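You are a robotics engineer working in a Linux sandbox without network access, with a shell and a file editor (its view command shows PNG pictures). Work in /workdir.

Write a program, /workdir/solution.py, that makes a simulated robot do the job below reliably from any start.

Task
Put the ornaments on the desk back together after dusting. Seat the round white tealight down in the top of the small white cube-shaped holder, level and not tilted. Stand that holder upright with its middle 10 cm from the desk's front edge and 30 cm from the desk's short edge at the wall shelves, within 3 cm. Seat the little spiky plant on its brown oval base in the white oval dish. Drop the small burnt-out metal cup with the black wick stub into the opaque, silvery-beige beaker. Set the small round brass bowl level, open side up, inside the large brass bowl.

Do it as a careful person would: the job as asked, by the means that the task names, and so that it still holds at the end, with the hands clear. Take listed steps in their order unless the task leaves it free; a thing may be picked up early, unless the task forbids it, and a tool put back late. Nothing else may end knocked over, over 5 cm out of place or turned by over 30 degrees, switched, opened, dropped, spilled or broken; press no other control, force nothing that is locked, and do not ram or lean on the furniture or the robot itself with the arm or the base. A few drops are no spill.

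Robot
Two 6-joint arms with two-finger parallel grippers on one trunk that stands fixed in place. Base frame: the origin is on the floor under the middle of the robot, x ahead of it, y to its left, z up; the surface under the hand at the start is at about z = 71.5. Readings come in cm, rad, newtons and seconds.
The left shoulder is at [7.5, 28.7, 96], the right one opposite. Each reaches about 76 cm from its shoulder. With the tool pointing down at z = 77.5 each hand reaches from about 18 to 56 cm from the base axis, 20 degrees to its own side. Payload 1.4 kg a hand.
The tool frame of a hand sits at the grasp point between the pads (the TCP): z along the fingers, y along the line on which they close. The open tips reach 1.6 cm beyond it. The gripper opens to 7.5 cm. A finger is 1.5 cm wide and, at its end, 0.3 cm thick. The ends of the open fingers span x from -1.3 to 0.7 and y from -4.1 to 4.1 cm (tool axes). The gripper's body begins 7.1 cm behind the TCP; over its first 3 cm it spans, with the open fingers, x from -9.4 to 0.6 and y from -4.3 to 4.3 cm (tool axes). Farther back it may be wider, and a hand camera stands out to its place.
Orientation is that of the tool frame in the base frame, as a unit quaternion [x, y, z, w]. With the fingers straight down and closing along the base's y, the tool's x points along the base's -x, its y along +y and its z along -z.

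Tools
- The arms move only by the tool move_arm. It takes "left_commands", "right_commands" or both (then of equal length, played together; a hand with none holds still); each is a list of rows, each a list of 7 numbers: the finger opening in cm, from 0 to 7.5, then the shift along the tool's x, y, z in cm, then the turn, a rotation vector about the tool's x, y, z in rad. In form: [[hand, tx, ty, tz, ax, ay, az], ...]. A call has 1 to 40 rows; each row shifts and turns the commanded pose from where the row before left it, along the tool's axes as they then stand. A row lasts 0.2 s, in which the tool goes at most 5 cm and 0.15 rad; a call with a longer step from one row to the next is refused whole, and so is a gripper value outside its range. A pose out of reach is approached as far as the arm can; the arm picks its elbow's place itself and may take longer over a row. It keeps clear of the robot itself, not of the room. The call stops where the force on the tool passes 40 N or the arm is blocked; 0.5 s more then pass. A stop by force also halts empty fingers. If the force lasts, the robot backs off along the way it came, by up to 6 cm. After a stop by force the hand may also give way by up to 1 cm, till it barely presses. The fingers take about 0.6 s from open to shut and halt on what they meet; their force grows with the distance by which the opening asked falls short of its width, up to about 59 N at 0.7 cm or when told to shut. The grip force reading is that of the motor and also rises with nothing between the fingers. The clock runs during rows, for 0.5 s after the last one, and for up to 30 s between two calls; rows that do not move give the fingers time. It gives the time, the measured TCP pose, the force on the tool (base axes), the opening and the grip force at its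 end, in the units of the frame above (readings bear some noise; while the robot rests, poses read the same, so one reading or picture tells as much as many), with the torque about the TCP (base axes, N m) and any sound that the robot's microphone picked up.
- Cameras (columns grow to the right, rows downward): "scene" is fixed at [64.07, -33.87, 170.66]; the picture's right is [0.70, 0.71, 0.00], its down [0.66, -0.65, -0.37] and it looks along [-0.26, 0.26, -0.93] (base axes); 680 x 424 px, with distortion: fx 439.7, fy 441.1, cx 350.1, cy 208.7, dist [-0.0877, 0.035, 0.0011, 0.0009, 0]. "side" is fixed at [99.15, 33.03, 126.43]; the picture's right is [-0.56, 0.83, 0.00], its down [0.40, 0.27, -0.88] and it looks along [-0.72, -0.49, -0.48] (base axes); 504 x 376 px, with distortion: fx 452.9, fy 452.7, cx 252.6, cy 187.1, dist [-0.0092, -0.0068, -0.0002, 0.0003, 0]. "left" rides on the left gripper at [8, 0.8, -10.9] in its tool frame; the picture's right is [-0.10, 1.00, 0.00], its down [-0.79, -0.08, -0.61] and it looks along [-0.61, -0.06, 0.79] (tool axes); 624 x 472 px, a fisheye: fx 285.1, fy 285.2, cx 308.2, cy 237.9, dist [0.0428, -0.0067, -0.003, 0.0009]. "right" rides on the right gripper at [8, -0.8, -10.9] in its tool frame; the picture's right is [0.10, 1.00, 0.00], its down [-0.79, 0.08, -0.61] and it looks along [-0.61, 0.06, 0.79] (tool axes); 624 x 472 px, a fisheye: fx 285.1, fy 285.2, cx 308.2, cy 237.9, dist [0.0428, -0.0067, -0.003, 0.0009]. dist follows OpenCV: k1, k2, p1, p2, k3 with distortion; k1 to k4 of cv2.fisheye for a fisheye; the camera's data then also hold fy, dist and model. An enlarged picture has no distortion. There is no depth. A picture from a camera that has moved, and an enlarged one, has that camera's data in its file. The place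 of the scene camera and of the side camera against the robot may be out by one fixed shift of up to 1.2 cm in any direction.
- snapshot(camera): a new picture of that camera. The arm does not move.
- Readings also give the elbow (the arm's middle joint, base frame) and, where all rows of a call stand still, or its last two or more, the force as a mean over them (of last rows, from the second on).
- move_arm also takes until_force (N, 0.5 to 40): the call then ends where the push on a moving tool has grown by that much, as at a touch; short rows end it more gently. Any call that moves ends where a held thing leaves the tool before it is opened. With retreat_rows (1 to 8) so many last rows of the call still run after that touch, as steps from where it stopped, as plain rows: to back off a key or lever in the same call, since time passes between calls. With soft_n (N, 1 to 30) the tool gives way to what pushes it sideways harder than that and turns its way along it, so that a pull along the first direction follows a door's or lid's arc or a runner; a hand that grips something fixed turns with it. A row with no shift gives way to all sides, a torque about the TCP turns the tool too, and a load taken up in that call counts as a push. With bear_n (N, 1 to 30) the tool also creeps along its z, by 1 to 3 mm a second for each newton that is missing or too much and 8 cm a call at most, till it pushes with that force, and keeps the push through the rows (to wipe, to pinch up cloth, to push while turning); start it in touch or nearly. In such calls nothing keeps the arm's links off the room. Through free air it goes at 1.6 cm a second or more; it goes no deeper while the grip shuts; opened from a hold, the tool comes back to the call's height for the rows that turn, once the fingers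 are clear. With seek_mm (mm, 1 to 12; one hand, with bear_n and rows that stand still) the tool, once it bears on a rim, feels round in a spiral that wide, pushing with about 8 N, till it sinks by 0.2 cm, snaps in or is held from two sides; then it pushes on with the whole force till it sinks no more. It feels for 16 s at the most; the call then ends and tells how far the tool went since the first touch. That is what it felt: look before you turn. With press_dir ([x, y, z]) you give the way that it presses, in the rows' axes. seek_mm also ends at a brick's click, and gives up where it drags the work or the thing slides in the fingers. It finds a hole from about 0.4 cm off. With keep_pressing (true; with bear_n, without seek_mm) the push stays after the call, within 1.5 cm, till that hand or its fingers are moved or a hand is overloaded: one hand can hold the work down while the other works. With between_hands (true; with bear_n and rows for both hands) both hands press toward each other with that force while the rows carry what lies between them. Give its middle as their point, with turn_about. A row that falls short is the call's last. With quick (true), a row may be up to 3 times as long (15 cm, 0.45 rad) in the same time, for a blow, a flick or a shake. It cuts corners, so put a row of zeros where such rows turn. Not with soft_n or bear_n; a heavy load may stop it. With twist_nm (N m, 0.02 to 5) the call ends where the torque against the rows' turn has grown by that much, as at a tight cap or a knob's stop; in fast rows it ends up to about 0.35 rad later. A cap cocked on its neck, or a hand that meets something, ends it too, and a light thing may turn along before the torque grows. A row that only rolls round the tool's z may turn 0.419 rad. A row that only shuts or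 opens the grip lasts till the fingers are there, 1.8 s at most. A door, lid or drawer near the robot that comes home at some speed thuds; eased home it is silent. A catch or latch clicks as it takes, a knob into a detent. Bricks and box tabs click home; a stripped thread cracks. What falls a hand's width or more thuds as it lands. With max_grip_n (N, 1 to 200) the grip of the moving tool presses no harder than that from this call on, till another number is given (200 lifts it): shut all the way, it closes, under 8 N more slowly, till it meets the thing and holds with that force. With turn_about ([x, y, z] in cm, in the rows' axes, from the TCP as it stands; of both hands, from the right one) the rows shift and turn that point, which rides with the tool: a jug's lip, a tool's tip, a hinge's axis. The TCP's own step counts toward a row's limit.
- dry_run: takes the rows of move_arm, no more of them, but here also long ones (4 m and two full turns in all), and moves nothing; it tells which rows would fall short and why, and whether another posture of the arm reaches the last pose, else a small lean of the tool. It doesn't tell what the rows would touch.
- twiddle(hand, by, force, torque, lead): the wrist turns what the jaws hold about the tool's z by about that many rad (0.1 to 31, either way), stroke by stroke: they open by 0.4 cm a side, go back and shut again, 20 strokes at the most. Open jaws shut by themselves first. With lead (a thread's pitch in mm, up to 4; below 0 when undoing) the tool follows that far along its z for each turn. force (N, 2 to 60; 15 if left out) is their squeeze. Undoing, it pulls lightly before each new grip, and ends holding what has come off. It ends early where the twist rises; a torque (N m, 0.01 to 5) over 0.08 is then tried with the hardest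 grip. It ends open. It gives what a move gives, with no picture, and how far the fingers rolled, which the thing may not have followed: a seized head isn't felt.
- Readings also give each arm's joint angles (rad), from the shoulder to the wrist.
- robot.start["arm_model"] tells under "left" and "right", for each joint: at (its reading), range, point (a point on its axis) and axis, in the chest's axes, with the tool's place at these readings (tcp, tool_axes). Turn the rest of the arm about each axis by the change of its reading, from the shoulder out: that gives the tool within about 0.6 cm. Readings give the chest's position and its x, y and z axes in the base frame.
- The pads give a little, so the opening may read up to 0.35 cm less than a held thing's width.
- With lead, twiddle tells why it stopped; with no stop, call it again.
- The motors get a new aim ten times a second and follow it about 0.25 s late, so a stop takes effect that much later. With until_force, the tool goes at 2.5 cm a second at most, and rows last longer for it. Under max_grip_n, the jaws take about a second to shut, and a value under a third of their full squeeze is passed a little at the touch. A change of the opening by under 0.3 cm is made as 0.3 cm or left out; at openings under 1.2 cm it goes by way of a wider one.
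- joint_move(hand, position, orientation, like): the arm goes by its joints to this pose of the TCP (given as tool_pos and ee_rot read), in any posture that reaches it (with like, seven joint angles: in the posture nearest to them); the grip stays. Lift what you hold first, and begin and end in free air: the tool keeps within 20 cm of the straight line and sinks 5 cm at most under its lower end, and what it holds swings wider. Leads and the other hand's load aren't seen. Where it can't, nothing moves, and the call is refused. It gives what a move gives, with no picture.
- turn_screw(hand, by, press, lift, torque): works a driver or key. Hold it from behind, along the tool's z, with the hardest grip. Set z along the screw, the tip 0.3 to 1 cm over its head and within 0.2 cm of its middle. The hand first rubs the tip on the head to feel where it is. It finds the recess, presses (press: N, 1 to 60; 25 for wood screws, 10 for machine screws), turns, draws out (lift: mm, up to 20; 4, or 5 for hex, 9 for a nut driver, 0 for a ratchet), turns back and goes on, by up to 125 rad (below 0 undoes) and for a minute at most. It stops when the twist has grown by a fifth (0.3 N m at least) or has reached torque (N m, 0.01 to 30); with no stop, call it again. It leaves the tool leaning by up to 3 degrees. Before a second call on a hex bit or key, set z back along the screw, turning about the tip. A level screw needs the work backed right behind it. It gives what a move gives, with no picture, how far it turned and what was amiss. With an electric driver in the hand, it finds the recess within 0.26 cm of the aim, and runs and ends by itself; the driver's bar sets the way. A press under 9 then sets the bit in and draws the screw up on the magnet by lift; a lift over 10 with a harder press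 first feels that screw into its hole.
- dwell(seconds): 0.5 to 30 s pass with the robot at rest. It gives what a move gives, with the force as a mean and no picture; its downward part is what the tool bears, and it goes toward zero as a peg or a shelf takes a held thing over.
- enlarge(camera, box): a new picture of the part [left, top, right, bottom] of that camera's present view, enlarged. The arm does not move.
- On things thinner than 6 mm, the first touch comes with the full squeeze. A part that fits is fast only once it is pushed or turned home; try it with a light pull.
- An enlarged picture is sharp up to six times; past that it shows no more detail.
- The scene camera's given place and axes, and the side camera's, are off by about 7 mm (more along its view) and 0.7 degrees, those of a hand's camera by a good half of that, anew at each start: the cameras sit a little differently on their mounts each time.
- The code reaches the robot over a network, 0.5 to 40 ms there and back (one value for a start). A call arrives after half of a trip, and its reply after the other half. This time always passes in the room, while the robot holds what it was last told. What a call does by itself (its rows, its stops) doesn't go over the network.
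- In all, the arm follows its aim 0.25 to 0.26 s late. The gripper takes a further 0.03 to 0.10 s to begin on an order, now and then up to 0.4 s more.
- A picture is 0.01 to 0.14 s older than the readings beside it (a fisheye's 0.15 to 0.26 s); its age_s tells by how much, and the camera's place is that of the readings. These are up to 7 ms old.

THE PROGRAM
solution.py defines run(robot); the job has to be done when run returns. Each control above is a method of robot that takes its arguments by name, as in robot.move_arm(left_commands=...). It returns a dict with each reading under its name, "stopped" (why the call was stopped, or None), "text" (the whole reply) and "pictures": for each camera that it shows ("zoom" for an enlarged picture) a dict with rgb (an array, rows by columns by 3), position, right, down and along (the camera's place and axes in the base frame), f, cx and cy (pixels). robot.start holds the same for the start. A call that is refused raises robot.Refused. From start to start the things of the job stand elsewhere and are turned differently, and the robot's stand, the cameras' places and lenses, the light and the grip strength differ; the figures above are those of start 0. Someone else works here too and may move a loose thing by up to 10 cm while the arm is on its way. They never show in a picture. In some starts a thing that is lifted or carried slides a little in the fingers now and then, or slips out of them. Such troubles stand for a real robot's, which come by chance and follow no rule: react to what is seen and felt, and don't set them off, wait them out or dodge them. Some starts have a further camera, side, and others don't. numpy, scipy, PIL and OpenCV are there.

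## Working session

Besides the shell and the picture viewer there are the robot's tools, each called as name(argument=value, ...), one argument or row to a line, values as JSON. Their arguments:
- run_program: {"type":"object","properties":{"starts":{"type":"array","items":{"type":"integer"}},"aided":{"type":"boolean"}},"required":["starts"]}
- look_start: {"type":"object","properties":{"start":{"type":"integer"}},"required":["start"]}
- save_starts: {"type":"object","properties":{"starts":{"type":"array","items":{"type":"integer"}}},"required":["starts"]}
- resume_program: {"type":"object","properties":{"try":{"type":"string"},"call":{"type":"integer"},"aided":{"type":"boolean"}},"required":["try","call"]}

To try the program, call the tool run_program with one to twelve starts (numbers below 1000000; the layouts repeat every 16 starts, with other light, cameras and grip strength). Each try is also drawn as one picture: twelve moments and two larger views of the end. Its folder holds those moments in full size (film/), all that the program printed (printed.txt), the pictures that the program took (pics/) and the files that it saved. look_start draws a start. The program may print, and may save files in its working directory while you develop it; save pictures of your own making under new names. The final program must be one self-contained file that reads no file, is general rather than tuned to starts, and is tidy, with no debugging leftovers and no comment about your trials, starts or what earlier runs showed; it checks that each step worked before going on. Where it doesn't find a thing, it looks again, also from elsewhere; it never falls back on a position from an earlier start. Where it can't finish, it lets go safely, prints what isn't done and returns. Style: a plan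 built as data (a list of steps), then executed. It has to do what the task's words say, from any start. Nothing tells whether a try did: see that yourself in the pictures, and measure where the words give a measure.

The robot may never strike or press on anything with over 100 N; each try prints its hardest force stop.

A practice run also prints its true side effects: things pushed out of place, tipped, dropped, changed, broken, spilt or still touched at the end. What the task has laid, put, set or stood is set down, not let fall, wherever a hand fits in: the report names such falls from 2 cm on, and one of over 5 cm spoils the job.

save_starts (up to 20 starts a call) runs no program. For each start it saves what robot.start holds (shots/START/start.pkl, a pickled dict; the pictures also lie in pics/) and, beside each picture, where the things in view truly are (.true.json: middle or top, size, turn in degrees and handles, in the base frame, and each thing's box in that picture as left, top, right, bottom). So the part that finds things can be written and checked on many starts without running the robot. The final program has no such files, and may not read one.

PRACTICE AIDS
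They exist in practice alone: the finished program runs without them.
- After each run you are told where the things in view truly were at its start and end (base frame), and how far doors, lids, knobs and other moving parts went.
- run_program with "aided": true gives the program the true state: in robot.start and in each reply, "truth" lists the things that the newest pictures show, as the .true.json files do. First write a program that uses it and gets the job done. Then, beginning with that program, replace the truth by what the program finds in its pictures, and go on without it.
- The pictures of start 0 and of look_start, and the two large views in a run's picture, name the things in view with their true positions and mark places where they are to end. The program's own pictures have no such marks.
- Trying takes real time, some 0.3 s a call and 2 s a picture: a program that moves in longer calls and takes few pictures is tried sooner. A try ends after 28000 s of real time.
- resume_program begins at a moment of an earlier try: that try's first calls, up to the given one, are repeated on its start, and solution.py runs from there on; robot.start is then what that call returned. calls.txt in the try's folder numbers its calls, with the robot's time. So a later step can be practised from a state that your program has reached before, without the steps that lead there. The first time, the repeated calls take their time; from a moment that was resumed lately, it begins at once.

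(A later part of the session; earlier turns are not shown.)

```bash
cd /workdir; cat dev/p1_geom.py dev/p2_vision.py
```

```text
"""Put the ornaments on the desk back together.

The fixed camera maps the desk. A hand's camera is matched against that map before every close
move, which gives the hand's true pose and notices things that were moved. The job is the list
PLAN; each step is checked by sight and repeated if it does not hold.

Lengths are in cm, angles in rad, poses are 4 x 4 matrices in the frame of the map.
"""
from collections import Counter
from dataclasses import dataclass, field, replace
from functools import cached_property
from itertools import product

import cv2
import numpy as np
from scipy.spatial.transform import Rotation

DESK_Z = 71.5
UP = np.array([0.0, 0.0, 1.0])
DEG = np.pi / 180
WIDE_OPEN = 7.5


class Trouble(Exception):
    """What was seen or felt does not agree with what the step expects."""


class Moved(Trouble):
    """A thing was found again somewhere else, so the move has to be planned anew."""


# ---------------------------------------------------------------- geometry

def turn(vector):
    return Rotation.from_rotvec(vector).as_matrix()


def turn_vector(matrix):
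    return Rotation.from_matrix(matrix).as_rotvec()


def pose(position=(0, 0, 0), rotation=np.eye(3)):
    position, rotation = np.asarray(position, float), np.asarray(rotation, float)
    out = np.zeros(np.broadcast_shapes(position.shape[:-1], rotation.shape[:-2]) + (4, 4))
    out[..., :3, :3], out[..., :3, 3], out[..., 3, 3] = rotation, position, 1
    return out


def standing(x, y, z, yaw=0.0):
    return pose([x, y, z], turn(yaw * UP))


def turns(angles):
    return pose(rotation=turn(np.outer(angles, UP)))


def inverse(placed):
    back = np.swapaxes(placed[..., :3, :3], -1, -2)
    return pose(-(back @ placed[..., :3, 3:])[..., 0], back)


def carry(placed, points):
    """Points given in a pose's own frame, seen from outside."""
    points = np.asarray(points, float)
    if placed.ndim == 2:
        return points @ placed[:3, :3].T + placed[:3, 3]
    return points @ np.swapaxes(placed[..., :3, :3], -1, -2) + placed[..., None, :3, 3]


def shifted(placed, shift):
    out = placed.copy()
    out[..., :3, 3] += shift
    return out


def nudged(placed, change, pivot):
    """A pose shifted by change[:3] and turned by change[3:] about a point."""
    return pose(pivot + change[:3], turn(change[3:])) @ pose(-pivot) @ placed


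def nudge_between(a, b, pivot):
    """The change that nudges pose a onto pose b."""
    motion = b @ inverse(a)
    return np.r_[carry(motion, pivot) - pivot, turn_vector(motion[:3, :3])]


def yaw_of(placed):
    return np.arctan2(placed[1, 0], placed[0, 0])


def upright(placed):
    return standing(*placed[:2, 3], DESK_Z, yaw_of(placed))


def tilt_of(placed):
    return np.arccos(np.clip(placed[2, 2], -1, 1))


def length(vectors):
    return np.linalg.norm(vectors, axis=-1)


def unit(vectors):
    return vectors / (length(vectors)[..., None] + 1e-12)


def wrap(angle):
    return (angle + np.pi) % (2 * np.pi) - np.pi


# ---------------------------------------------------------------- the things

@dataclass
class Shape:
    """An upright body made of level rings (half length, half width, height), foot first."""
    wall: list
    rims: list = field(default_factory=list)      # rings that show as lines from above
    hollow: list = field(default_factory=list)    # inner rings, floor first
    marks: list = field(default_factory=list)     # rings that show inside the hollow
    power: float = 2                              # 2 is round or oval, more is squarer
    symmetry: float = 0                           # turn after which it looks the same; 0: any
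    tuft: "Shape" = None
    offset: float = 0                             # of the rings' middle along x
    brown: bool = False                           # told from its own shadow by hue
    rough: float = 0                              # how far the real outline strays from the rings

    @property
    def height(self):
        return self.wall[-1][2]

    @property
    def floor(self):
        return self.hollow[0][2]

    @property
    def radius(self):
        return max(ring[0] for ring in self.wall) * 2 ** (0.5 - 1 / self.power)

    def ring(self, a, b, z, count=48):
        angle = (np.arange(count) + 0.5) * 2 * np.pi / count
        c, s = np.cos(angle), np.sin(angle)
        k = (abs(c) ** self.power + abs(s) ** self.power) ** (-1 / self.power)
        return np.c_[self.offset + a * c * k, b * s * k, np.full(count, z)]

    def beyond(self, rings, points):
        """Level distance of points outside a stack of rings; negative inside."""
        a, b, z = np.transpose(rings)
        x, y = abs(points[..., 0] - self.offset), abs(points[..., 1])
        a, b = np.interp(points[..., 2], z, a), np.interp(points[..., 2], z, b)
        size = ((x / a) ** self.power + (y / b) ** self.power) ** (1 / self.power) + 1e-9
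        slope = np.hypot((x / a / size) ** (self.power - 1) / a, (y / b / size) ** (self.power - 1) / b)
        return np.maximum((size - 1) / (slope + 1e-9), -b)

    def distance(self, points, filled=False):
        """Rough distance of points from the material, or from the filled body; negative within it."""
        side, above = self.beyond(self.wall, points), points[..., 2] - self.height
        if self.hollow and not filled:
            side = np.maximum(side, np.minimum(-self.beyond(self.hollow, points), points[..., 2] - self.floor))
        above = np.maximum(above, self.wall[0][2] - points[..., 2])
        gap = np.where((side > 0) & (above > 0), np.hypot(side, above), np.maximum(side, above))
        return np.minimum(gap, self.tuft.distance(points)) if self.tuft else gap

    @cached_property
    def skin(self):
        """Points of the wall in rows by height, with their outward normals."""
        a, b, z = np.transpose(self.wall)
        levels = np.linspace(z[0], z[-1], max(4, int(2.5 * (z[-1] - z[0]))))
        grid = np.array([self.ring(np.interp(h, z, a), np.interp(h, z, b), h) for h in levels])
        around = np.roll(grid, -1, 1) - np.roll(grid, 1, 1)
        return grid, unit(np.cross(around, np.gradient(grid, axis=0)))

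    @cached_property
    def points(self):
        """A few points of the outside, enough to keep it clear of other things."""
        rings = [self.ring(*ring, 16) for ring in self.wall]
        return np.vstack(rings + [self.tuft.points] if self.tuft else rings)

    def outline(self, eye):
        """Points on the lines seen from eye, and the lines' directions there."""
        grid, normals = self.skin
        facing = (normals * unit(eye - grid)).sum(-1)
        points, tangents = [], []
        for after, step in ((np.roll(facing, -1, 1), np.roll(grid, -1, 1) - grid),
                            (np.r_[facing[1:], facing[-1:]], np.r_[grid[1:], grid[-1:]] - grid)):
            flips = facing * after < 0
            share = facing[flips] / (facing[flips] - after[flips])
            points.append(grid[flips] + share[:, None] * step[flips])
            tangents.append(unit(np.cross(normals[flips], eye - points[-1])))
        for ring in [self.wall[0]] + self.rims + self.marks:
            line = self.ring(*ring, 96 if ring[0] > 7 else 48)
            shown = facing[0] > 0.1 if ring is self.wall[0] else np.ones(len(line), bool)
            if ring in self.marks:
                exits = line + (eye - line) * (self.height - ring[2]) / max(eye[2] - ring[2], 1e-3)
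                shown = self.beyond(self.hollow, exits) < -0.12
            points.append(line[shown])
            tangents.append(unit(np.roll(line, -1, 0) - np.roll(line, 1, 0))[shown])
        return np.vstack(points), np.vstack(tangents)

    def hides(self, points, eye):
        """Which points lie behind the body."""
        ways = unit(eye - points)
        nearest = ((UP * self.height / 2 - points) * ways).sum(1)
        span = np.hypot(self.radius, self.height) * np.linspace(-1, 1, 48)
        path = points[:, None] + np.maximum(nearest[:, None] + span, 0.15)[..., None] * ways[:, None]
        low = path[..., 2] < self.height
        inside = (self.beyond(self.wall, path) < 0.1) & (path[..., 2] > 0)
        if not self.hollow:
            return (inside & low).any(1)
        return ((inside[:, 1:] != inside[:, :-1]) & low[:, 1:]).any(1)


class DeskShape:
    """The desk's front edge (along -y) and its short edge (along x), from their corner."""
    THICKNESS = 2.5
    brown, rough, symmetry = False, 0, 2 * np.pi

    def outline(self, eye):
        points, tangents = [], []
        for along, reach, face_shows in ((np.array([0, -1.0, 0]), 100, eye[0] < 0),
                                         (np.array([1.0, 0, 0]), 38, eye[1] > 0)):
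            points.append(np.arange(1.0, reach)[:, None] * along - UP * self.THICKNESS * face_shows)
            tangents.append(np.tile(along, (reach - 1, 1)))
        return np.vstack(points), np.vstack(tangents)


class FingersShape:
    """The edges of the wide open fingers that their own camera sees, in the tool frame."""
    SLICES = np.array([(-3.0, -3.65, 1.54), (-2.0, -3.09, 1.12), (-1.0, -2.44, 0.72),
                       (0.0, -1.83, 0.55), (0.8, -1.15, 0.4), (1.6, -0.45, 0.26)])
    brown, rough = False, 0

    def outline(self, eye):
        z = np.arange(-2.9, 1.55, 0.2)
        low, thick = (np.interp(z, self.SLICES[:, 0], column) for column in self.SLICES.T[1:])
        pad, share = np.full(len(z), WIDE_OPEN / 2), np.linspace(0.2, 0.8, 4)[:, None]
        corner = np.array([0.7, WIDE_OPEN / 2, 1.6])
        edges = [np.c_[np.full(len(z), 0.7), pad + thick, z], np.c_[low, pad, z],
                 corner + share * [-1.15, 0, 0], corner + share * [0, 0.3, 0]]
        edges += [edge * [1, -1, 1] for edge in edges]
        return np.vstack(edges), np.vstack([unit(np.gradient(edge, axis=0)) for edge in edges])


SHAPES = {
    "tealight": Shape(wall=[(1.88, 1.88, 0), (1.9, 1.9, 1.5)], rims=[(1.89, 1.89, 1.5)],
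                      hollow=[(1.84, 1.84, 1.27), (1.85, 1.85, 1.5)], marks=[(1.84, 1.84, 1.27)]),
    "burnt-out cup": Shape(wall=[(1.84, 1.84, 0), (1.86, 1.86, 1.5)], rims=[(1.85, 1.85, 1.5)],
                           hollow=[(1.8, 1.8, 0.05), (1.82, 1.82, 1.5)], marks=[(0.57, 0.57, 0.15)]),
    "holder": Shape(wall=[(2.3, 2.3, 0), (2.63, 2.63, 6.0)], rims=[(2.58, 2.58, 5.83), (2.25, 2.25, 5.9)],
                    hollow=[(2.1, 2.1, 3.8), (2.24, 2.24, 6.0)], marks=[(2.1, 2.1, 3.95)],
                    power=18, symmetry=np.pi / 2),
    "plant": Shape(wall=[(3.3, 1.65, 0), (4.8, 2.6, 1.5), (5.1, 2.7, 3.0), (5.3, 2.9, 4.5), (4.6, 2.4, 5.6),
                         (2.0, 0.9, 6.5), (0.3, 0.2, 6.9)], symmetry=np.pi, offset=-0.1, brown=True, rough=0.25,
                   tuft=Shape(wall=[(0.7, 0.7, 6.0), (1.2, 1.2, 8.5), (2.8, 2.8, 11.5)], offset=3.0)),
    "dish": Shape(wall=[(6.2, 3.3, 0), (8.45, 4.85, 2.0), (9.75, 5.38, 4.0), (9.8, 5.35, 5.45)],
                  rims=[(9.8, 5.35, 5.45), (9.5, 5.12, 5.5)], symmetry=np.pi, rough=0.12,
                  hollow=[(5.0, 2.75, 0.6), (7.9, 4.2, 2.2), (9.2, 4.95, 4.0), (9.5, 5.1, 5.5)]),
    "beaker": Shape(wall=[(3.2, 3.2, 0), (4.05, 4.05, 1.5), (4.18, 4.18, 4.0), (4.14, 4.14, 7.0), (3.95, 3.95, 9.5)],
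                    rims=[(3.95, 3.95, 9.5), (3.7, 3.7, 9.5)], hollow=[(3.4, 3.4, 0.8), (3.7, 3.7, 9.5)], rough=0.1),
    "small bowl": Shape(wall=[(2.9, 2.9, 0), (5.3, 5.3, 1.3), (6.45, 6.45, 2.7), (7.15, 7.15, 4), (7.6, 7.6, 5.35)],
                        rims=[(7.6, 7.6, 5.35)], rough=0.12,
                        hollow=[(2.7, 2.7, 0.3), (5.1, 5.1, 1.5), (6.25, 6.25, 2.8), (7.35, 7.35, 5.35)]),
    "large bowl": Shape(wall=[(4.2, 4.2, 0), (7.45, 7.45, 1.8), (9.2, 9.2, 3.8), (10.15, 10.15, 5.7),
                              (10.65, 10.65, 7.5)], rims=[(10.65, 10.65, 7.5)], rough=0.15,
                        hollow=[(3.8, 3.8, 0.4), (7.3, 7.3, 2.1), (9, 9, 3.9), (9.9, 9.9, 5.7), (10.35, 10.35, 7.5)]),
    "desk": DeskShape(),
    "fingers": FingersShape(),
}

# One finger as slices (z, least x, greatest x, thickness) in the tool frame, tip first.
FINGER = np.array([(1.6, -0.8, 0.7, 0.3), (0.0, -2.4, 0.7, 0.55), (-1.5, -3.8, 0.7, 0.95),
                   (-3.0, -5.6, 0.7, 1.55), (-4.4, -9.4, 0.7, 2.3), (-6.0, -9.4, 0.7, 2.3)])


def finger_points(gap, side):
    z = np.linspace(FINGER[0, 0], FINGER[-1, 0], 9)
    low, high, thick = (np.interp(-z, -FINGER[:, 0], column) for column in FINGER.T[1:])
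    return np.array([(low[i] + share * (high[i] - low[i]), side * (gap / 2 + outer * thick[i]), z[i])
                     for i, share, outer in product(range(len(z)), (0, 0.5, 1), (0, 1))])


BODY_POINTS = np.array(list(product(np.linspace(-9.4, 0.6, 5), np.linspace(-4.3, 4.3, 5), (-6.6, -9.0))))
REAR_POINTS = np.array(list(product((7.3, 9.0, 10.7), (-2.2, 0, 2.2), (-10.3, -13.0)))
                       + list(product((1.5, 4.5), (-1, 1), (-11.7,)))
                       + list(product((-8.0, -4.3, -0.6), (-3.5, 3.5), (-14.0, -19.0))))
SIGHT_POINTS = np.vstack([np.linspace((8, 0, -10.9), aim, 8)[1:5] for aim in ((0, -3, 1.6), (0, 3, 1.6), (3, 0, 1.6))])


def hand_points(gap):
    return np.vstack([finger_points(gap, -1), finger_points(gap, 1), BODY_POINTS, REAR_POINTS])


# ---------------------------------------------------------------- pictures

def look_up(image, pixels):
    """Interpolated values of an image at any array of pixel places; zero outside."""
    flat = np.asarray(pixels, np.float32).reshape(-1, 2)
    padded = np.vstack([flat, np.zeros((1024 - len(flat) % 1024, 2), np.float32)]).reshape(-1, 1024, 2)
    values = cv2.remap(image, padded, None, cv2.INTER_LINEAR)
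    return values.reshape((-1,) + image.shape[2:])[:len(flat)].reshape(pixels.shape[:-1] + image.shape[2:])


def blur(image, sigma):
    return cv2.GaussianBlur(image, (0, 0), sigma)


class Edges:
    """The gradients of an image, and how strong one must be to stand out of the grain."""

    def __init__(self, rgb, least_grain=1.0):
        smooth = blur(rgb.astype(np.float32), 0.9)
        self.dx, self.dy = cv2.Sobel(smooth, -1, 1, 0) / 8, cv2.Sobel(smooth, -1, 0, 1) / 8
        self.power = (self.dx ** 2 + self.dy ** 2).mean(-1)
        lit = (smooth.max(-1) < 245) & (smooth.min(-1) > 60)
        self.grain = np.clip(2.5 * np.sqrt(np.percentile(self.power[lit], 30)), least_grain, 3.0) if lit.any() else 3.0
        self.blurred = {}

    @cached_property
    def directions(self):
        """Edge directions as doubled angles, nearly of length one whatever the contrast."""
        doubled = np.dstack([(self.dx ** 2 - self.dy ** 2).mean(-1), 2 * (self.dx * self.dy).mean(-1)])
        return doubled / (cv2.dilate(self.power, np.ones((3, 3))) + self.grain ** 2)[..., None]

    def widened(self, sigma):
        if sigma not in self.blurred:
            self.blurred[sigma] = blur(self.directions, sigma) * sigma
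        return self.blurred[sigma]

    def across(self, pixels, normals, reach):
        """Offsets along the normals at which edges run the right way, and their weights."""
        steps = np.arange(-reach - 1, reach + 1.5)
        places = pixels[:, None] + steps[:, None] * normals[:, None]
        dx, dy = look_up(self.dx, places), look_up(self.dy, places)
        nx, ny = normals[:, 0, None, None], normals[:, 1, None, None]
        right = np.sqrt(((dx * nx + dy * ny) ** 2).mean(-1))
        wrong = np.sqrt(((dy * nx - dx * ny) ** 2).mean(-1))[:, 1:-1]
        before, here, after = right[:, :-2], right[:, 1:-1], right[:, 2:]
        peak = (here > before) & (here >= after)
        offsets = steps[1:-1] + peak * 0.5 * (before - after) / np.minimum(before - 2 * here + after, -1e-6)
        strength = np.maximum(here - 1.5 * wrong, 0) ** 2
        return offsets, peak * strength / (strength + self.grain ** 2)


def doubled_angle(normals):
    return np.c_[normals[:, 0] ** 2 - normals[:, 1] ** 2, 2 * normals[:, 0] * normals[:, 1]]


class Picture:
    """One picture with its lens. Points are given in the camera's own frame."""

    def __init__(self, data):
        self.rgb = data["rgb"]
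        axes = np.array([data["right"], data["down"], data["along"]], float).T
        self.stated_pose = pose(data["position"], Rotation.from_matrix(axes).as_matrix())
        self.focal = np.array([data["f"], data.get("fy", data["f"])])
        self.middle = np.array([data["cx"], data["cy"]])
        self.distortion = data.get("dist")
        self.fisheye = data.get("model") == "fisheye"
        self.gain = np.ones(3, np.float32)
        self.free = np.zeros(self.rgb.shape[:2], np.uint8)
        self.free[3:-3, 3:-3] = 1
        if self.fisheye:
            dark = cv2.morphologyEx((self.rgb.max(-1) < 12).astype(np.uint8), cv2.MORPH_OPEN, np.ones((7, 7)))
            self.free[cv2.dilate(dark, np.ones((11, 11))) > 0] = 0

    @cached_property
    def edges(self):
        return Edges(self.rgb)

    @cached_property
    def hue_edges(self):
        light = np.log(blur(self.rgb.astype(np.float32), 0.6) + 15)
        return Edges(128 + 130 * (light[..., :2] - light[..., 2:]), least_grain=2.5)

    def project(self, points):
        if self.fisheye:
            off = length(points[..., :2]) + 1e-9
            angle = np.minimum(np.arctan2(off, points[..., 2]), 1.6)
            flat = points[..., :2] * (angle * np.polyval([*self.distortion[::-1], 1], angle ** 2) / off)[..., None]
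        else:
            flat = np.clip(points[..., :2] / np.maximum(points[..., 2:], 1e-3), -4, 4)
            if self.distortion is not None:
                k1, k2, p1, p2, k3 = self.distortion
                x, y = flat[..., 0], flat[..., 1]
                r = x * x + y * y
                flat = np.stack([x * k + 2 * p1 * x * y + p2 * (r + 2 * x * x),
                                 y * k + 2 * p2 * x * y + p1 * (r + 2 * y * y)], -1)
        return flat * self.focal + self.middle

    def shows(self, pixels):
        return look_up(self.free, pixels) > 0

    def match_exposure(self, whole):
        """Give an enlarged picture the brightness of the whole picture that it is a part of."""
        rows, columns = np.mgrid[4:self.rgb.shape[0] - 4:6, 4:self.rgb.shape[1] - 4:6]
        pixels = np.c_[columns.ravel(), rows.ravel()]
        there = whole.project(np.c_[(pixels - self.middle) / self.focal, np.ones(len(pixels))])
        own, other = look_up(self.rgb, pixels) + 1.0, look_up(whole.rgb, there) + 1.0
        fair = whole.shows(there) & (np.maximum(own, other).max(1) < 250) & (other.min(1) > 40)
        if fair.sum() > 50:
            self.gain = np.median(other[fair] / own[fair], 0).astype(np.float32)

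    def cover(self, points):
        """Leave out the part of the picture that a body with these points takes up."""
        pixels = self.project(points[points[:, 2] > 0.5])
        hull = cv2.convexHull(pixels.round().astype(np.int32))
        cv2.fillConvexPoly(self.free, hull, 0)
        cv2.polylines(self.free, [hull], True, 0, max(2, int(0.03 * self.focal[0])))


@dataclass
class Line:
    """The visible outline of one thing in one picture, in the thing's frame."""
    name: str
    picture: Picture
    points: np.ndarray
    tangents: np.ndarray
    weights: np.ndarray

    @property
    def edges(self):
        return self.picture.hue_edges if SHAPES[self.name].brown else self.picture.edges


class View:
    """Pictures from one camera pose, and the matching of outlines against them."""

    def __init__(self, pictures, camera):
        self.pictures, self.camera = pictures, camera

    def add(self, enlarged):
        enlarged.match_exposure(self.pictures[0])
        self.pictures.append(enlarged)

    def pixels(self, picture, points):
        return picture.project(carry(inverse(self.camera), points))

    def colours(self, points):
        """Colours at points of the room, from the last picture that shows each; NaN if none."""
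        out = np.full(points.shape, np.nan, np.float32)
        for picture in self.pictures:
            pixels = self.pixels(picture, points)
            shown = picture.shows(pixels)
            out[shown] = look_up(picture.rgb, pixels[shown]) * picture.gain
        return out

    def unhidden(self, points, places, own=None):
        free = np.ones(len(points), bool)
        for name, placed in places.items():
            if name not in (own, "desk"):
                back = inverse(placed)
                free &= ~SHAPES[name].hides(carry(back, points), carry(back, self.camera[:3, 3]))
        return free

    def lines(self, name, places):
        """A thing's outline, each part in the last picture that shows it."""
        placed = places[name]
        points, tangents = SHAPES[name].outline(carry(inverse(placed), self.camera[:3, 3]))
        left = self.unhidden(carry(placed, points), places, name)
        found = []
        for picture in reversed(self.pictures):
            pixels = self.pixels(picture, carry(placed, points))
            take = left & picture.shows(pixels)
            if take.any():
                crowd = (length(pixels[take, None] - pixels[take]) < 2.5).sum(1)
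                found.append(Line(name, picture, points[take], tangents[take], 1 / crowd))
            left &= ~take
        return found

    def trace(self, line, placed):
        """A line's points in the room, their pixels and normals, and pixels per cm of shift."""
        points = carry(placed, line.points)
        pixels = self.pixels(line.picture, points)
        slope = np.stack([(self.pixels(line.picture, points + step) - pixels) / 0.01
                          for step in 0.01 * np.eye(3)], -1)
        along = unit((slope @ (line.tangents @ placed[:3, :3].T)[..., None])[..., 0])
        return points, pixels, np.c_[-along[:, 1], along[:, 0]], slope

    def support(self, name, places):
        """The share of a thing's visible outline that has edges under it, and the visible share."""
        total = backed = shown = 0.0
        for line in self.lines(name, places):
            _, pixels, normals, slope = self.trace(line, places[name])
            allowed = max(2.2, SHAPES[name].rough * np.median(length(normals[:, None] @ slope)))
            offsets, weights = line.edges.across(pixels, normals, round(allowed))
            backed += line.weights @ (weights * np.exp(-(offsets / allowed) ** 4)).max(1)
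            total += line.weights.sum()
            shown += len(line.points)
        whole = len(SHAPES[name].outline(carry(inverse(places[name]), self.camera[:3, 3]))[0])
        return backed / max(total, 1e-9), shown / whole

    def search(self, lines, places, spread, pivot, effort=1.0):
        """The joint shift and turn of these lines that best brings them onto edges."""
        random = np.random.default_rng(0)
        traced = [(line, *self.trace(line, places[line.name])) for line in lines]
        best = np.zeros((1, 6))
        for count, scale, sigma, keep in ((3000, 1.0, 4.0, 30), (1500, 0.35, 2.8, 12), (600, 0.12, 1.6, 1)):
            count = int(count * effort)
            tries = best[random.integers(len(best), size=count)] + scale * random.normal(size=(count, 6))
            tries[:len(best)] = best
            changes, score = tries * spread, np.zeros(count)
            for line, points, pixels, normals, slope in traced:
                motion = np.concatenate([slope, np.cross((points - pivot)[:, None], slope)], -1)
                moved = pixels + (changes @ motion.reshape(-1, 6).T).reshape(count, -1, 2)
                wanted = doubled_angle(normals) * line.weights[:, None]
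                score += look_up(line.edges.widened(sigma), moved).reshape(count, -1) @ wanted.ravel()
            best = tries[np.argsort(0.1 * (tries ** 2).sum(1) - score)[:keep]]
        return best[0] * spread

    def fit(self, places, spreads, camera_spread=None, pivot=None, expected=None, hinge=None,
            reaches=(7, 5, 4, 3, 3, 2)):
        """Adjust the things named in spreads (about hinge or their feet) and the camera (about pivot) to the edges.

        A spread holds the expected error of three shifts and three turns; 0 keeps one fixed. The camera's
        counts from its expected pose.
        """
        lines = [line for name in spreads for line in self.lines(name, places)]
        slots = {name: slice(6 * i + 6, 6 * i + 12) for i, name in enumerate(spreads)}
        pivot = self.camera[:3, 3].copy() if pivot is None else pivot
        prior = np.concatenate([np.zeros(6) if camera_spread is None else camera_spread, *spreads.values()])
        stiffness, total = 1 / np.maximum(prior, 1e-6) ** 2, np.zeros(len(prior))
        if expected is not None:
            total[:6] = nudge_between(expected, self.camera, pivot)
        for reach in reaches if lines else ():
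            rows, found = [], []
            hinges = {name: places[name][:3, 3] if hinge is None else hinge for name in spreads}
            for line in lines:
                points, pixels, normals, slope = self.trace(line, places[line.name])
                push = (normals[:, None] @ slope)[:, 0]
                row = np.zeros((len(points), len(prior)))
                row[:, :6] = -np.c_[push, np.cross(points - pivot, push)]
                row[:, slots[line.name]] = np.c_[push, np.cross(points - hinges[line.name], push)]
                rows.append(row)
                found.append((*line.edges.across(pixels, normals, reach), line.weights))
            rows, change = np.vstack(rows), np.zeros(len(prior))
            offsets, strengths, weights = map(np.concatenate, zip(*found))
            for _ in range(5):
                pull = strengths * np.exp(-0.5 * ((offsets - (rows @ change)[:, None]) / (0.45 * reach)) ** 2)
                mass = pull.sum(1) + 1e-9
                weighted = rows.T * (0.3 * weights * mass / (mass + 0.2))
                change = np.linalg.solve(weighted @ rows + np.diag(stiffness),
                                         weighted @ ((pull * offsets).sum(1) / mass) - stiffness * total)
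            total += change
            self.camera = nudged(self.camera, change[:6], pivot)
            for name, slot in slots.items():
                places[name] = nudged(places[name], change[slot], hinges[name])

    def refined(self, name, places, freedom, effort=0.2, hinge=None):
        """A thing's pose fitted from where it is or from a search around there; also its support."""
        pivot, results = places[name][:3, 3] if hinge is None else hinge, []
        change = self.search(self.lines(name, places), places, freedom, pivot, effort)
        for start, handicap in ((places[name], 0.0), (nudged(places[name], change, pivot), 0.04)):
            trial = {**places, name: start}
            self.fit(trial, {name: freedom}, hinge=hinge, reaches=(5, 4, 3, 2))
            backed, shown = self.support(name, trial)
            results.append((backed - handicap, (trial[name], backed, shown)))
        return max(results, key=lambda result: result[0])[1]


def spread_of(level=0.0, height=0.0, tilt=0.0, yaw=0.0):
    return np.array([level, level, height, tilt, tilt, yaw])
```

```bash
cd /workdir; cat dev/p3_survey.py dev/p4_arm.py
```

```text
# ---------------------------------------------------------------- finding things

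CONTAINERS = {"tealight": "holder", "plant": "dish", "burnt-out cup": "beaker", "small bowl": "large bowl"}
SEARCH_ORDER = ["large bowl", "small bowl", "dish", "beaker", "holder", "plant", "burnt-out cup", "tealight"]
WORK_AREA = (15.0, 75.0, -65.0, 60.0)             # least and greatest x and y within the arms' reach

# Brightness and warmth (1 - blue / red) of a thing's top, relative to the desk's colour.
LOOKS = {"tealight": ((0.5, 1.4), (-0.2, 0.12)), "burnt-out cup": ((0.35, 1.5), (-0.25, 0.12)),
         "holder": ((0.4, 1.3), (-0.25, 0.12)), "dish": ((0.4, 1.4), (-0.25, 0.4)),
         "beaker": ((0.1, 0.9), (0.06, 0.5)), "plant": ((0.1, 0.7), (0.17, 0.8)),
         "small bowl": ((0.25, 1.1), (0.12, 0.55)), "large bowl": ((0.25, 1.1), (0.12, 0.55))}


def tints(colours):
    return colours.mean(-1), 1 - (colours[..., 2] + 0.01) / (colours[..., 0] + 0.01)


class Overhead:
    """A view redrawn as seen from straight above, where level rims keep their shape."""

    def __init__(self, view, per_cm, area=WORK_AREA):
        self.eye, self.per_cm, self.origin = view.camera[:3, 3], per_cm, np.array(area[::2])
        x, y = np.meshgrid(np.arange(*area[:2], 1 / per_cm), np.arange(*area[2:], 1 / per_cm))
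        rgb = view.colours(np.dstack([x, y, np.full(x.shape, DESK_Z)]))
        shown = cv2.erode(np.isfinite(rgb[..., 0]).astype(np.uint8), np.ones((9, 9)))
        self.rgb = np.nan_to_num(rgb)
        self.directions = blur(Edges(self.rgb).directions * shown[..., None], 1.2)

    def matches(self, image, points, wanted, height, yaws, count, apart):
        """The best places (x, y, yaw) for level points at which the image should be wanted(spin)."""
        scale = (self.eye[2] - DESK_Z) / (self.eye[2] - DESK_Z - height)
        half = int(length(points[:, :2]).max() * scale * self.per_cm) + 2
        scores = []
        for yaw in yaws:
            spin = turn(yaw * UP)[:2, :2]
            column, row = (half + points[:, :2] @ spin.T * scale * self.per_cm).round().astype(int).T
            stencil = np.zeros((2 * half + 1, 2 * half + 1, image.shape[2]), np.float32)
            np.add.at(stencil, (row, column), wanted(spin))
            scores.append(sum(cv2.filter2D(image[..., i], -1, stencil[..., i], borderType=cv2.BORDER_CONSTANT)
                              for i in range(image.shape[2])))
        best, which = np.max(scores, 0), np.argmax(scores, 0)
        found = []
        for _ in range(count):
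            row, column = np.unravel_index(best.argmax(), best.shape)
            seen_at = self.origin + np.array([column, row]) / self.per_cm
            found.append((*(self.eye[:2] + (seen_at - self.eye[:2]) / scale), yaws[which[row, column]]))
            cv2.circle(best, (int(column), int(row)), int(apart * self.per_cm), -1e9, -1)
        return found

    def drawings(self, points, tangents, weights, *search):
        """The best places for a line drawing."""
        return self.matches(self.directions, points,
                            lambda spin: -doubled_angle(tangents[:, :2] @ spin.T) * weights[:, None], *search)

    def patches(self, image, shape, ring, margin, *search):
        """The best places for a patch of high values with low ones around it."""
        a, b, z = ring
        inside = np.vstack([shape.ring(a * share, b * share, z) for share in (0.3, 0.6, 0.85)])
        around = np.vstack([shape.ring(a + margin * share, b + margin * share, z) for share in (0.5, 0.75, 1.0)])
        weights = np.repeat([1.0, -0.8], len(inside))[:, None]
        return self.matches(image.astype(np.float32)[..., None], np.r_[inside, around], lambda spin: weights, z, *search)

    def guesses(self, name, desk):
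        """Poses on the desk at which a thing may stand."""
        shape = SHAPES[name]
        brightness, warmth = tints(blur(self.rgb, 1) / desk)
        yaws = np.arange(0, shape.symmetry + 1e-6, 0.4 / shape.wall[-1][0] if shape.rims else 10 * DEG)
        if shape.brown:
            brown = blur(np.clip(warmth, 0, 0.35) * (brightness < 0.7), 2)
            found = self.patches(brown, shape, max(shape.wall), 2.2, yaws, 12, 3)
        else:
            rims = np.vstack([shape.ring(*ring, 96) for ring in shape.rims])
            found = self.drawings(rims, unit(np.roll(rims, -1, 0) - np.roll(rims, 1, 0)), np.ones(len(rims)),
                                  shape.rims[0][2], yaws, 20 if shape.radius < 6 else 6, 1.5)
        if name == "burnt-out cup":
            found += self.patches(1 - brightness, shape, shape.marks[0], 0.6, yaws, 6, 1.5)
        return [standing(x, y, DESK_Z, yaw) for x, y, yaw in found]


def median_colour(view, points):
    colours = view.colours(points)
    colours = colours[np.isfinite(colours[:, 0])]
    return np.median(colours, 0) + 1 if len(colours) else np.full(3, np.nan)


def find_desk(view):
    """The pose of the corner where the front edge meets the short edge at the shelves."""
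    front, side = np.arange(-60, 15, 0.5), np.arange(-12, 35, 0.5)
    points = np.r_[np.outer(front, [0, 1]), np.outer(side, [1, 0])]
    tangents = np.r_[np.tile([0, 1], (len(front), 1)), np.tile([1, 0], (len(side), 1))]
    weights = np.r_[np.where(front < 0, 1.0, -2.0), np.where(side > 0, 2.0, -1.0)]
    overhead = Overhead(view, 3, (0.0, 90.0, -70.0, 80.0))
    strip = np.outer(np.arange(-50.0, -1), [0, 1, 0])
    best, found = 0.45, None
    for x, y, yaw in overhead.drawings(points, tangents, weights, 0, np.arange(-12, 12.1, 1) * DEG, 12, 2.5):
        trial = {"desk": standing(x, y, DESK_Z, yaw)}
        view.fit(trial, {"desk": spread_of(1, yaw=2 * DEG)}, reaches=(4, 3, 2))
        top, floor = (view.colours(carry(trial["desk"], strip + [off, 0, 0])).mean(1) for off in (1.2, -1.2))
        backed, shown = view.support("desk", trial)
        corner_shown = np.isfinite(view.colours(carry(trial["desk"], [[12, 0, 0], [0, -8, 0]]))).all()
        score = backed * min(1, 1.3 * np.sum(top > 1.15 * floor) / max(np.isfinite(top).sum(), 20))
        if corner_shown and shown > 0.3 and score > best:
            best, found = score, trial["desk"]
    return found


def desk_colour(view, places):
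    grid = carry(places["desk"], list(product(np.arange(2.0, 30, 1.5), np.arange(-90.0, -2, 1.5), [0])))
    return median_colour(view, grid[view.unhidden(grid, places)])


def has_dark_middle(view, placed):
    shape = SHAPES["burnt-out cup"]
    middle, around = (median_colour(view, carry(placed, shape.ring(r, r, 0.2))).mean() for r in (0.3, 1.0))
    return middle < 0.65 * around


def looks_right(view, name, placed, desk):
    shape = SHAPES[name]
    a, b, z = shape.rims[-1] if shape.rims else max(shape.wall)
    top = np.vstack([shape.ring(a * share, b * share, z) for share in (0.5, 0.7, 0.85)])
    seen = tints(median_colour(view, carry(placed, top)) / desk)
    if not all(low <= value <= high for value, (low, high) in zip(seen, LOOKS[name])):
        return False
    return name not in ("tealight", "burnt-out cup") or has_dark_middle(view, placed) == (name == "burnt-out cup")


def with_tuft_turned_right(view, placed, desk):
    """The plant's pose with +x at the end that has the olive spikes."""
    tuft = SHAPES["plant"].tuft
    points = np.vstack([tuft.ring(r, r, z, 12) for z in np.arange(7, 10.6, 0.5) for r in (0.3, 0.15 * z - 0.6)])

    def olive(trial):
        r, g, b = (np.nan_to_num(view.colours(carry(trial, points)), nan=0) / desk + 0.01).T
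        return np.mean(np.clip((g - b - 1.6 * (r - g)) / (r + g + b), 0, 0.1))

    return max((placed, placed @ standing(0, 0, 0, np.pi)), key=olive)


def seated_in(name, placed):
    """The pose of something in the middle of a container's floor."""
    return placed @ pose(UP * SHAPES[name].floor)


def fits_in(name, other):
    hollow = other != "desk" and SHAPES[other].hollow
    return bool(hollow) and (np.max(SHAPES[name].wall, 0)[:2] < hollow[-1][:2]).all()


def stands_in(name, other, places):
    """Whether a thing fits into another one's hollow and has its foot over it."""
    if not fits_in(name, other):
        return False
    shape, foot = SHAPES[other], carry(inverse(places[other]), places[name][:3, 3])
    return shape.beyond(shape.hollow, np.r_[foot[:2], shape.height]) < -0.5


def container_of(name, places):
    around = [other for other in places if stands_in(name, other, places)]
    return min(around, key=lambda other: SHAPES[other].radius, default=None)


def collides(name, places):
    """Whether a thing would stand in the wall of another one."""
    skin = carry(places[name], np.r_[SHAPES[name].points, [UP * SHAPES[name].height / 2]])
    return any(SHAPES[other].beyond(SHAPES[other].wall, carry(inverse(placed), skin)).min() < -1
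               for other, placed in places.items()
               if other not in (name, "desk") and not stands_in(name, other, places)
               and not stands_in(other, name, places))


def likenesses(name):
    """Turns that leave a thing as it is."""
    shape = SHAPES[name]
    return turns([0.0] if shape.tuft else np.arange(0, 2 * np.pi - 0.01, shape.symmetry or 7.5 * DEG))


def freedom_of(name, level, height=0.0, tilt=0.0):
    turn_per_cm = 1.2 * DEG if name == "desk" else 11 * DEG * bool(SHAPES[name].symmetry)
    return spread_of(level, height, tilt, level * turn_per_cm)


def find_thing(view, name, places, guesses):
    """The best of these guesses for a thing on the desk or in a container, and its support."""
    desk = desk_colour(view, places)
    best, found = 0.0, None
    for guess in guesses:
        trial = {**places, name: guess.copy()}
        x, y, _ = carry(inverse(places["desk"]), guess[:3, 3])
        if x < -1 or y > 1 or collides(name, trial):
            continue
        container, freedom = container_of(name, trial), freedom_of(name, 0.7)
        if container:
            trial[name][2, 3] = seated_in(container, places[container])[2, 3]
            freedom = freedom_of(name, 0.7, 0.15, 2.5 * DEG)
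        trial[name], backed, shown = view.refined(name, trial, freedom)
        score = backed * min(1, shown + (0.6 if container else 0.3))
        expected = container is not None and container == CONTAINERS.get(name)
        if score > best and not collides(name, trial) and (expected or looks_right(view, name, trial[name], desk)):
            best, found = score, trial[name]
    if found is not None and SHAPES[name].tuft:
        found = with_tuft_turned_right(view, found, desk)
    return found, best
# ---------------------------------------------------------------- reach and room

SIDES = {"left": 1, "right": -1}
SHOULDER = np.array([6.0, 30.0, 96.0])            # of the left arm, on its first axis
WRIST = np.array([-4.3, 0.0, -16.7])              # where the last two axes cross, in the tool frame
UPPER_ARM, FOREARM, WRIST_LINK = 26.4, 25.2, 7.38
CLUTTER = ((30.5, 7.5), (40.0, 13.0), (50.0, 25.0))   # behind this depth, other things stand this high
PRESSING = 8.0                                    # in N; less may be the friction of the joints
ABOVE_ALL = DESK_Z + 15                           # a hand at this height clears the things wherever they stand


def leaning(tilt=0.0, lean=0.0):
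    """Fingers down, tilted ahead within the plane of the pads and leant to the left."""
    return turn([lean, 0, 0]) @ turn([0, -tilt, 0]) @ np.diag([-1.0, 1.0, -1.0])


def from_shoulder(side, tools):
    return tools[..., :3, 3] + tools[..., :3, :3] @ WRIST - SHOULDER * [1, SIDES[side], 1]


def reach_margin(side, tools):
    """How far the joints stay from their limits at these tool poses; negative out of reach."""
    wrist, along = from_shoulder(side, tools), tools[..., :3, 2]
    out = unit(wrist * [1, 1, 0])
    pitch = np.arctan2((along * out).sum(-1), -along[..., 2])
    ahead = length(wrist[..., :2]) - 2.0 - WRIST_LINK * np.sin(pitch)
    height = wrist[..., 2] + WRIST_LINK * np.cos(pitch)
    span = np.hypot(ahead, height)
    bend = np.arccos(np.clip((span ** 2 - UPPER_ARM ** 2 - FOREARM ** 2) / (2 * UPPER_ARM * FOREARM), -1, 1))
    shoulder = np.arctan2(ahead, height) - np.arctan2(FOREARM * np.sin(bend), UPPER_ARM + FOREARM * np.cos(bend))
    wrist_pitch = np.pi - pitch - shoulder - bend - 0.24
    lean_axis = out * np.cos(pitch)[..., None] + UP * np.sin(pitch)[..., None]
    roll = np.arccos(np.clip(-(tools[..., :3, 0] * lean_axis).sum(-1), -1, 1))
    return np.min([(UPPER_ARM + FOREARM - 1 - span) / 15, 2.7 - bend, 1.536 - abs(wrist_pitch), 2.06 - roll], 0)


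def heading(side, tool):
    """The tool's yaw, counted from the arm's plane so that it turns the way the wrist can."""
    x, y, _ = from_shoulder(side, tool)
    plane = np.arctan2(y, x)
    return plane + wrap(np.arctan2(-tool[0, 1], tool[1, 1]) - plane)


def difference(a, b):
    return length(b[:3, 3] - a[:3, 3]), length(turn_vector(a[:3, :3].T @ b[:3, :3]))


def between(side, start, goal, step):
    """Tool poses along a straight line, at most step cm apart."""
    first, last = heading(side, start), heading(side, goal)
    bare = turn(-first * UP) @ start[:3, :3]
    rest = turn_vector(turn(-last * UP) @ goal[:3, :3] @ bare.T)
    count = int(max(difference(start, goal)[0] / step, (abs(last - first) + length(rest)) / min(0.12, 0.06 * step))) + 1
    share = np.arange(1, count + 1)[:, None] / count
    return pose(start[:3, 3] + share * (goal[:3, 3] - start[:3, 3]),
                turn((first + share * (last - first)) * UP) @ turn(share * rest) @ bare)


def way_out(tools):
    """The upward direction within the plane of the pads."""
    closing = tools[..., :3, 1]
    return unit(UP - closing * closing[..., 2:])


def pinch(tool):
    """The frame between the pads, with y along the closing line and z along the way out."""
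    closing, up = tool[:3, 1], way_out(tool)
    return pose(carry(tool, UP), np.c_[np.cross(closing, up), closing, up])


def clearance(points, places, factors=None):
    """The least distance of each set of points from the desk, what is on it, and the trunk.

    The distance from a thing named in factors counts that many times; only their hollows are open.
    """
    factors = factors or {}
    gaps = np.minimum(np.maximum(points[..., 0] - 13, abs(points[..., 1]) - 36),
                      (points[..., 2] - DESK_Z) * factors.get("desk", 1))
    depth = carry(inverse(places["desk"]), points)[..., 0] if "desk" in places else np.zeros(gaps.shape)
    for name, placed in places.items():
        if name != "desk":
            shape, own = SHAPES[name], carry(inverse(placed), points)
            near = length(own[..., :2]) < shape.radius + 8
            gaps[near] = np.minimum(gaps[near], shape.distance(own[near], name not in factors) * factors.get(name, 1))
            depth[length(own[..., :2]) < shape.radius] = 0
    for begins, height in CLUTTER:
        gaps = np.minimum(gaps, np.maximum(begins - depth, points[..., 2] - DESK_Z - height) + 0.5)
    return gaps.min(-1)


# ---------------------------------------------------------------- an arm

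class Arm:
    """One arm with its hand and camera. Its readings are corrected by what the camera sees."""

    def __init__(self, robot, side):
        self.robot, self.side = robot, side
        self.read(robot.start)
        self.opening = WIDE_OPEN
        self.offset, self.twist = np.zeros(3), np.eye(3)      # from the readings to the map
        self.checked_at = None                                # the reading at the last correction
        self.mount = inverse(self.reading) @ Picture(robot.start["pictures"][side]).stated_pose
        self.stated_mount, self.seen_mounts = self.mount, []
        self.load = {}                                        # what it carries, in the tool frame

    def read(self, reply):
        rotation = Rotation.from_quat(reply[self.side + "_ee_rot"]).as_matrix()
        self.reading = pose(reply[self.side + "_tool_pos"], rotation)
        self.gap = reply[self.side + "_finger_gap"]
        self.presses = reply[self.side + "_force"][2] > PRESSING

    @property
    def tool(self):
        return pose(self.reading[:3, 3] + self.offset, self.twist @ self.reading[:3, :3])

    @property
    def park_pose(self):
        sign = SIDES[self.side]
        return standing(18, 52 * sign, 102, 60 * DEG * sign) @ pose(rotation=leaning())

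    @property
    def parked(self):
        return difference(self.reading, self.park_pose)[0] < 6

    def correct(self, tool):
        self.offset = tool[:3, 3] - self.reading[:3, 3]
        self.twist = tool[:3, :3] @ self.reading[:3, :3].T
        self.checked_at = self.reading

    def doubt(self):
        """How far the hand may be from where it is believed to be."""
        if self.checked_at is None:
            shift, angle = 1.5, 3 * DEG
        else:
            distance, turned = difference(self.checked_at, self.reading)
            way = min(1.0, distance / 30 + turned)
            shift, angle = 0.2 + 0.6 * way, (0.6 + 2.4 * way) * DEG
        return spread_of(shift, min(shift, 1.0), angle, angle)

    def outside(self, places):
        return {name: placed for name, placed in places.items() if name not in self.load}

    def points(self):
        """Points of the hand and its load, in the tool frame."""
        loads = [carry(placed, SHAPES[name].points) for name, placed in self.load.items()]
        return np.vstack([hand_points(self.gap)] + loads)

    def send(self, rows, **options):
        """Play rows of six numbers; tells why the arm stopped early, if it did."""
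        for first in range(0, len(rows), 40):
            commands = [[float(self.opening), *map(float, row)] for row in rows[first:first + 40]]
            reply = self.robot.move_arm(**{self.side + "_commands": commands}, **options)
            self.read(reply)
            if reply["stopped"]:
                return reply["stopped"]
        return None

    def grip(self, opening, **options):
        self.opening = opening
        self.send(np.zeros((1, 6)), **options)

    def follow(self, corners, step, **options):
        """Go through tool poses on straight lines, pausing at each, and let the arm settle."""
        rows, here = [], self.tool
        for corner in corners:
            for there in between(self.side, here, corner, step):
                change = inverse(here) @ there
                rows.append(np.r_[change[:3, 3], turn_vector(change[:3, :3])])
                here = there
            rows.append(np.zeros(6))
        return self.send(rows + [np.zeros(6)] * 2, **options)

    def error(self, goal):
        """The shift that the load's foot, or else the TCP, lacks to a tool pose, and the angle."""
        point = next(iter(self.load.values()), np.eye(4))[:3, 3]
        return carry(goal, point) - carry(self.tool, point), difference(self.tool, goal)[1]

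    def is_at(self, goal, level, height, angle=3.5 * DEG):
        shift, off = self.error(goal)
        return length(shift[:2]) < level and abs(shift[2]) < height and off < angle

    def move(self, goal, level, height, stride, most_force):
        """Go to a pose nearby, adding to the command until the soft joints have followed.

        The hand goes down by at most stride at a time, so that it is set right on the way.
        """
        for _ in range(6 + int(length(self.error(goal)[0]) / stride)):
            if self.presses or self.is_at(goal, level, height, 2.5 * DEG):
                break
            shift, angle = self.error(goal)
            left = shift * max(0, 1 - stride / max(-shift[2], 1e-6))
            aim = shifted(goal, -left) if angle > 2 * DEG else shifted(self.tool, shift - left)
            guard = {"until_force": most_force} if shift[2] < -0.3 else {}
            stopped = self.follow([aim], 1.0, **guard)
            if stopped:
                return stopped
        return None

    def ease(self):
        """Draw the command up until the hand presses no longer; tells whether it did press."""
        pressed = self.presses
        for _ in range(6):
            if self.presses:
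                self.follow([shifted(self.tool, 0.8 * UP)], 1.0)
        return pressed

    def route(self, goal, places):
        """The corners of a way to a pose that keeps clear of everything; a load is carried low."""
        start, points, others = self.tool, self.points(), self.outside(places)
        best, found = -np.inf, None
        for level in np.arange(min(start[2, 3], goal[2, 3]) if self.load else ABOVE_ALL, 106, 1.5):
            up, over = (shifted(end, UP * max(0, level - end[2, 3])) for end in (start, goal))
            way = between(self.side, up, over, 2.0)
            room = clearance(carry(way, points), others).min() - (2.3 if self.load else 4.0)
            score = min(room, 0) + 20 * min(reach_margin(self.side, shifted(way, -self.offset)).min(), 0)
            if score > best:
                best, found = score, [up, over, goal]
        return found

    def travel(self, goal, places):
        corners = self.route(goal, places)
        stopped = self.follow(corners[:1], 1.8) if corners[0][2, 3] > self.tool[2, 3] + 2 else None
        stopped = stopped or self.follow(corners, 1.8 if self.load else 3.5)
        if stopped:
            raise Trouble(f"the {self.side} arm stopped on its way ({stopped})")

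    def park(self, places):
        if not self.parked:
            self.twist = np.eye(3)
            self.travel(shifted(self.park_pose, self.offset), places)

    def vantage(self, point, places):
        """The cost of the best tool pose from which the camera looks down on a point, and that pose."""
        *shift, yaw, tilt = np.random.default_rng(0).uniform([-24, -22, 16, -110, -15], [14, 22, 30, 110, 25], (6000, 5)).T
        tools = pose(np.transpose(shift) + [*point[:2], DESK_Z],
                     turn(np.outer(yaw * DEG, UP)) @ turn(np.outer(tilt * DEG, [0, -1, 0])) @ leaning())
        cameras = tools @ self.mount
        seen = carry(inverse(cameras), [point])[:, 0]
        across, down = seen[:, :2].T / np.maximum(seen[:, 2], 1e-6)
        slant = np.arccos(unit(cameras[:, :3, 3] - point) @ UP)
        costs = (np.maximum(slant / DEG - 12, 0) / 5 + length(seen) / 12 + abs(across) + abs(down + 0.45)
                 + length(tools[:, :3, 3] - self.tool[:3, 3]) / 40 + length(tools[:, :3, 1] - self.tool[:3, 1]) / 2)
        able = (reach_margin(self.side, shifted(tools, -self.offset)) > 0.12) & (abs(across) < 0.7) & (abs(down + 0.5) < 0.3)
        for index in np.flatnonzero(able)[np.argsort(costs[able])][:60]:
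            if clearance(carry(tools[index], hand_points(WIDE_OPEN)), places) > 4:
                return costs[index], tools[index]
        return np.inf, None

    def photograph(self, box=None):
        if box is None:
            return Picture(self.robot.snapshot(camera=self.side)["pictures"][self.side])
        return Picture(self.robot.enlarge(camera=self.side, box=box)["pictures"]["zoom"])

    def without_hand(self, picture):
        body = np.r_[BODY_POINTS * [1, 1.3, 1], [[0, -3, -16], [0, 3, -16]]]
        for points in (finger_points(self.gap, -1), finger_points(self.gap, 1), body):
            picture.cover(carry(inverse(self.mount), points))
        return picture

    def measure_mount(self, picture):
        """Find from the open fingers where the camera really sits on the hand."""
        freedom = spread_of(0.4, 0.5, 0.4 * DEG, 0.4 * DEG)
        fingers, backed, _ = View([picture], self.stated_mount).refined("fingers", {"fingers": np.eye(4)}, freedom, 1)
        self.seen_mounts.append((backed, inverse(fingers) @ self.stated_mount))
        backed, mount = max(self.seen_mounts, key=lambda seen: seen[0])
        if backed > 0.6:
            self.mount = mount

    def view(self):
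        picture = self.photograph()
        if self.gap > WIDE_OPEN - 0.1:
            self.measure_mount(picture)
        return View([self.without_hand(picture)], self.tool @ self.mount)

    def enlarge(self, view, point, half=105):
        whole = view.pictures[0]
        height, width = whole.free.shape
        column, row = np.clip(view.pixels(whole, point), half, [width - half, height - half]).astype(int).tolist()
        view.add(self.without_hand(self.photograph([column - half, row - half, column + half, row + half])))
```

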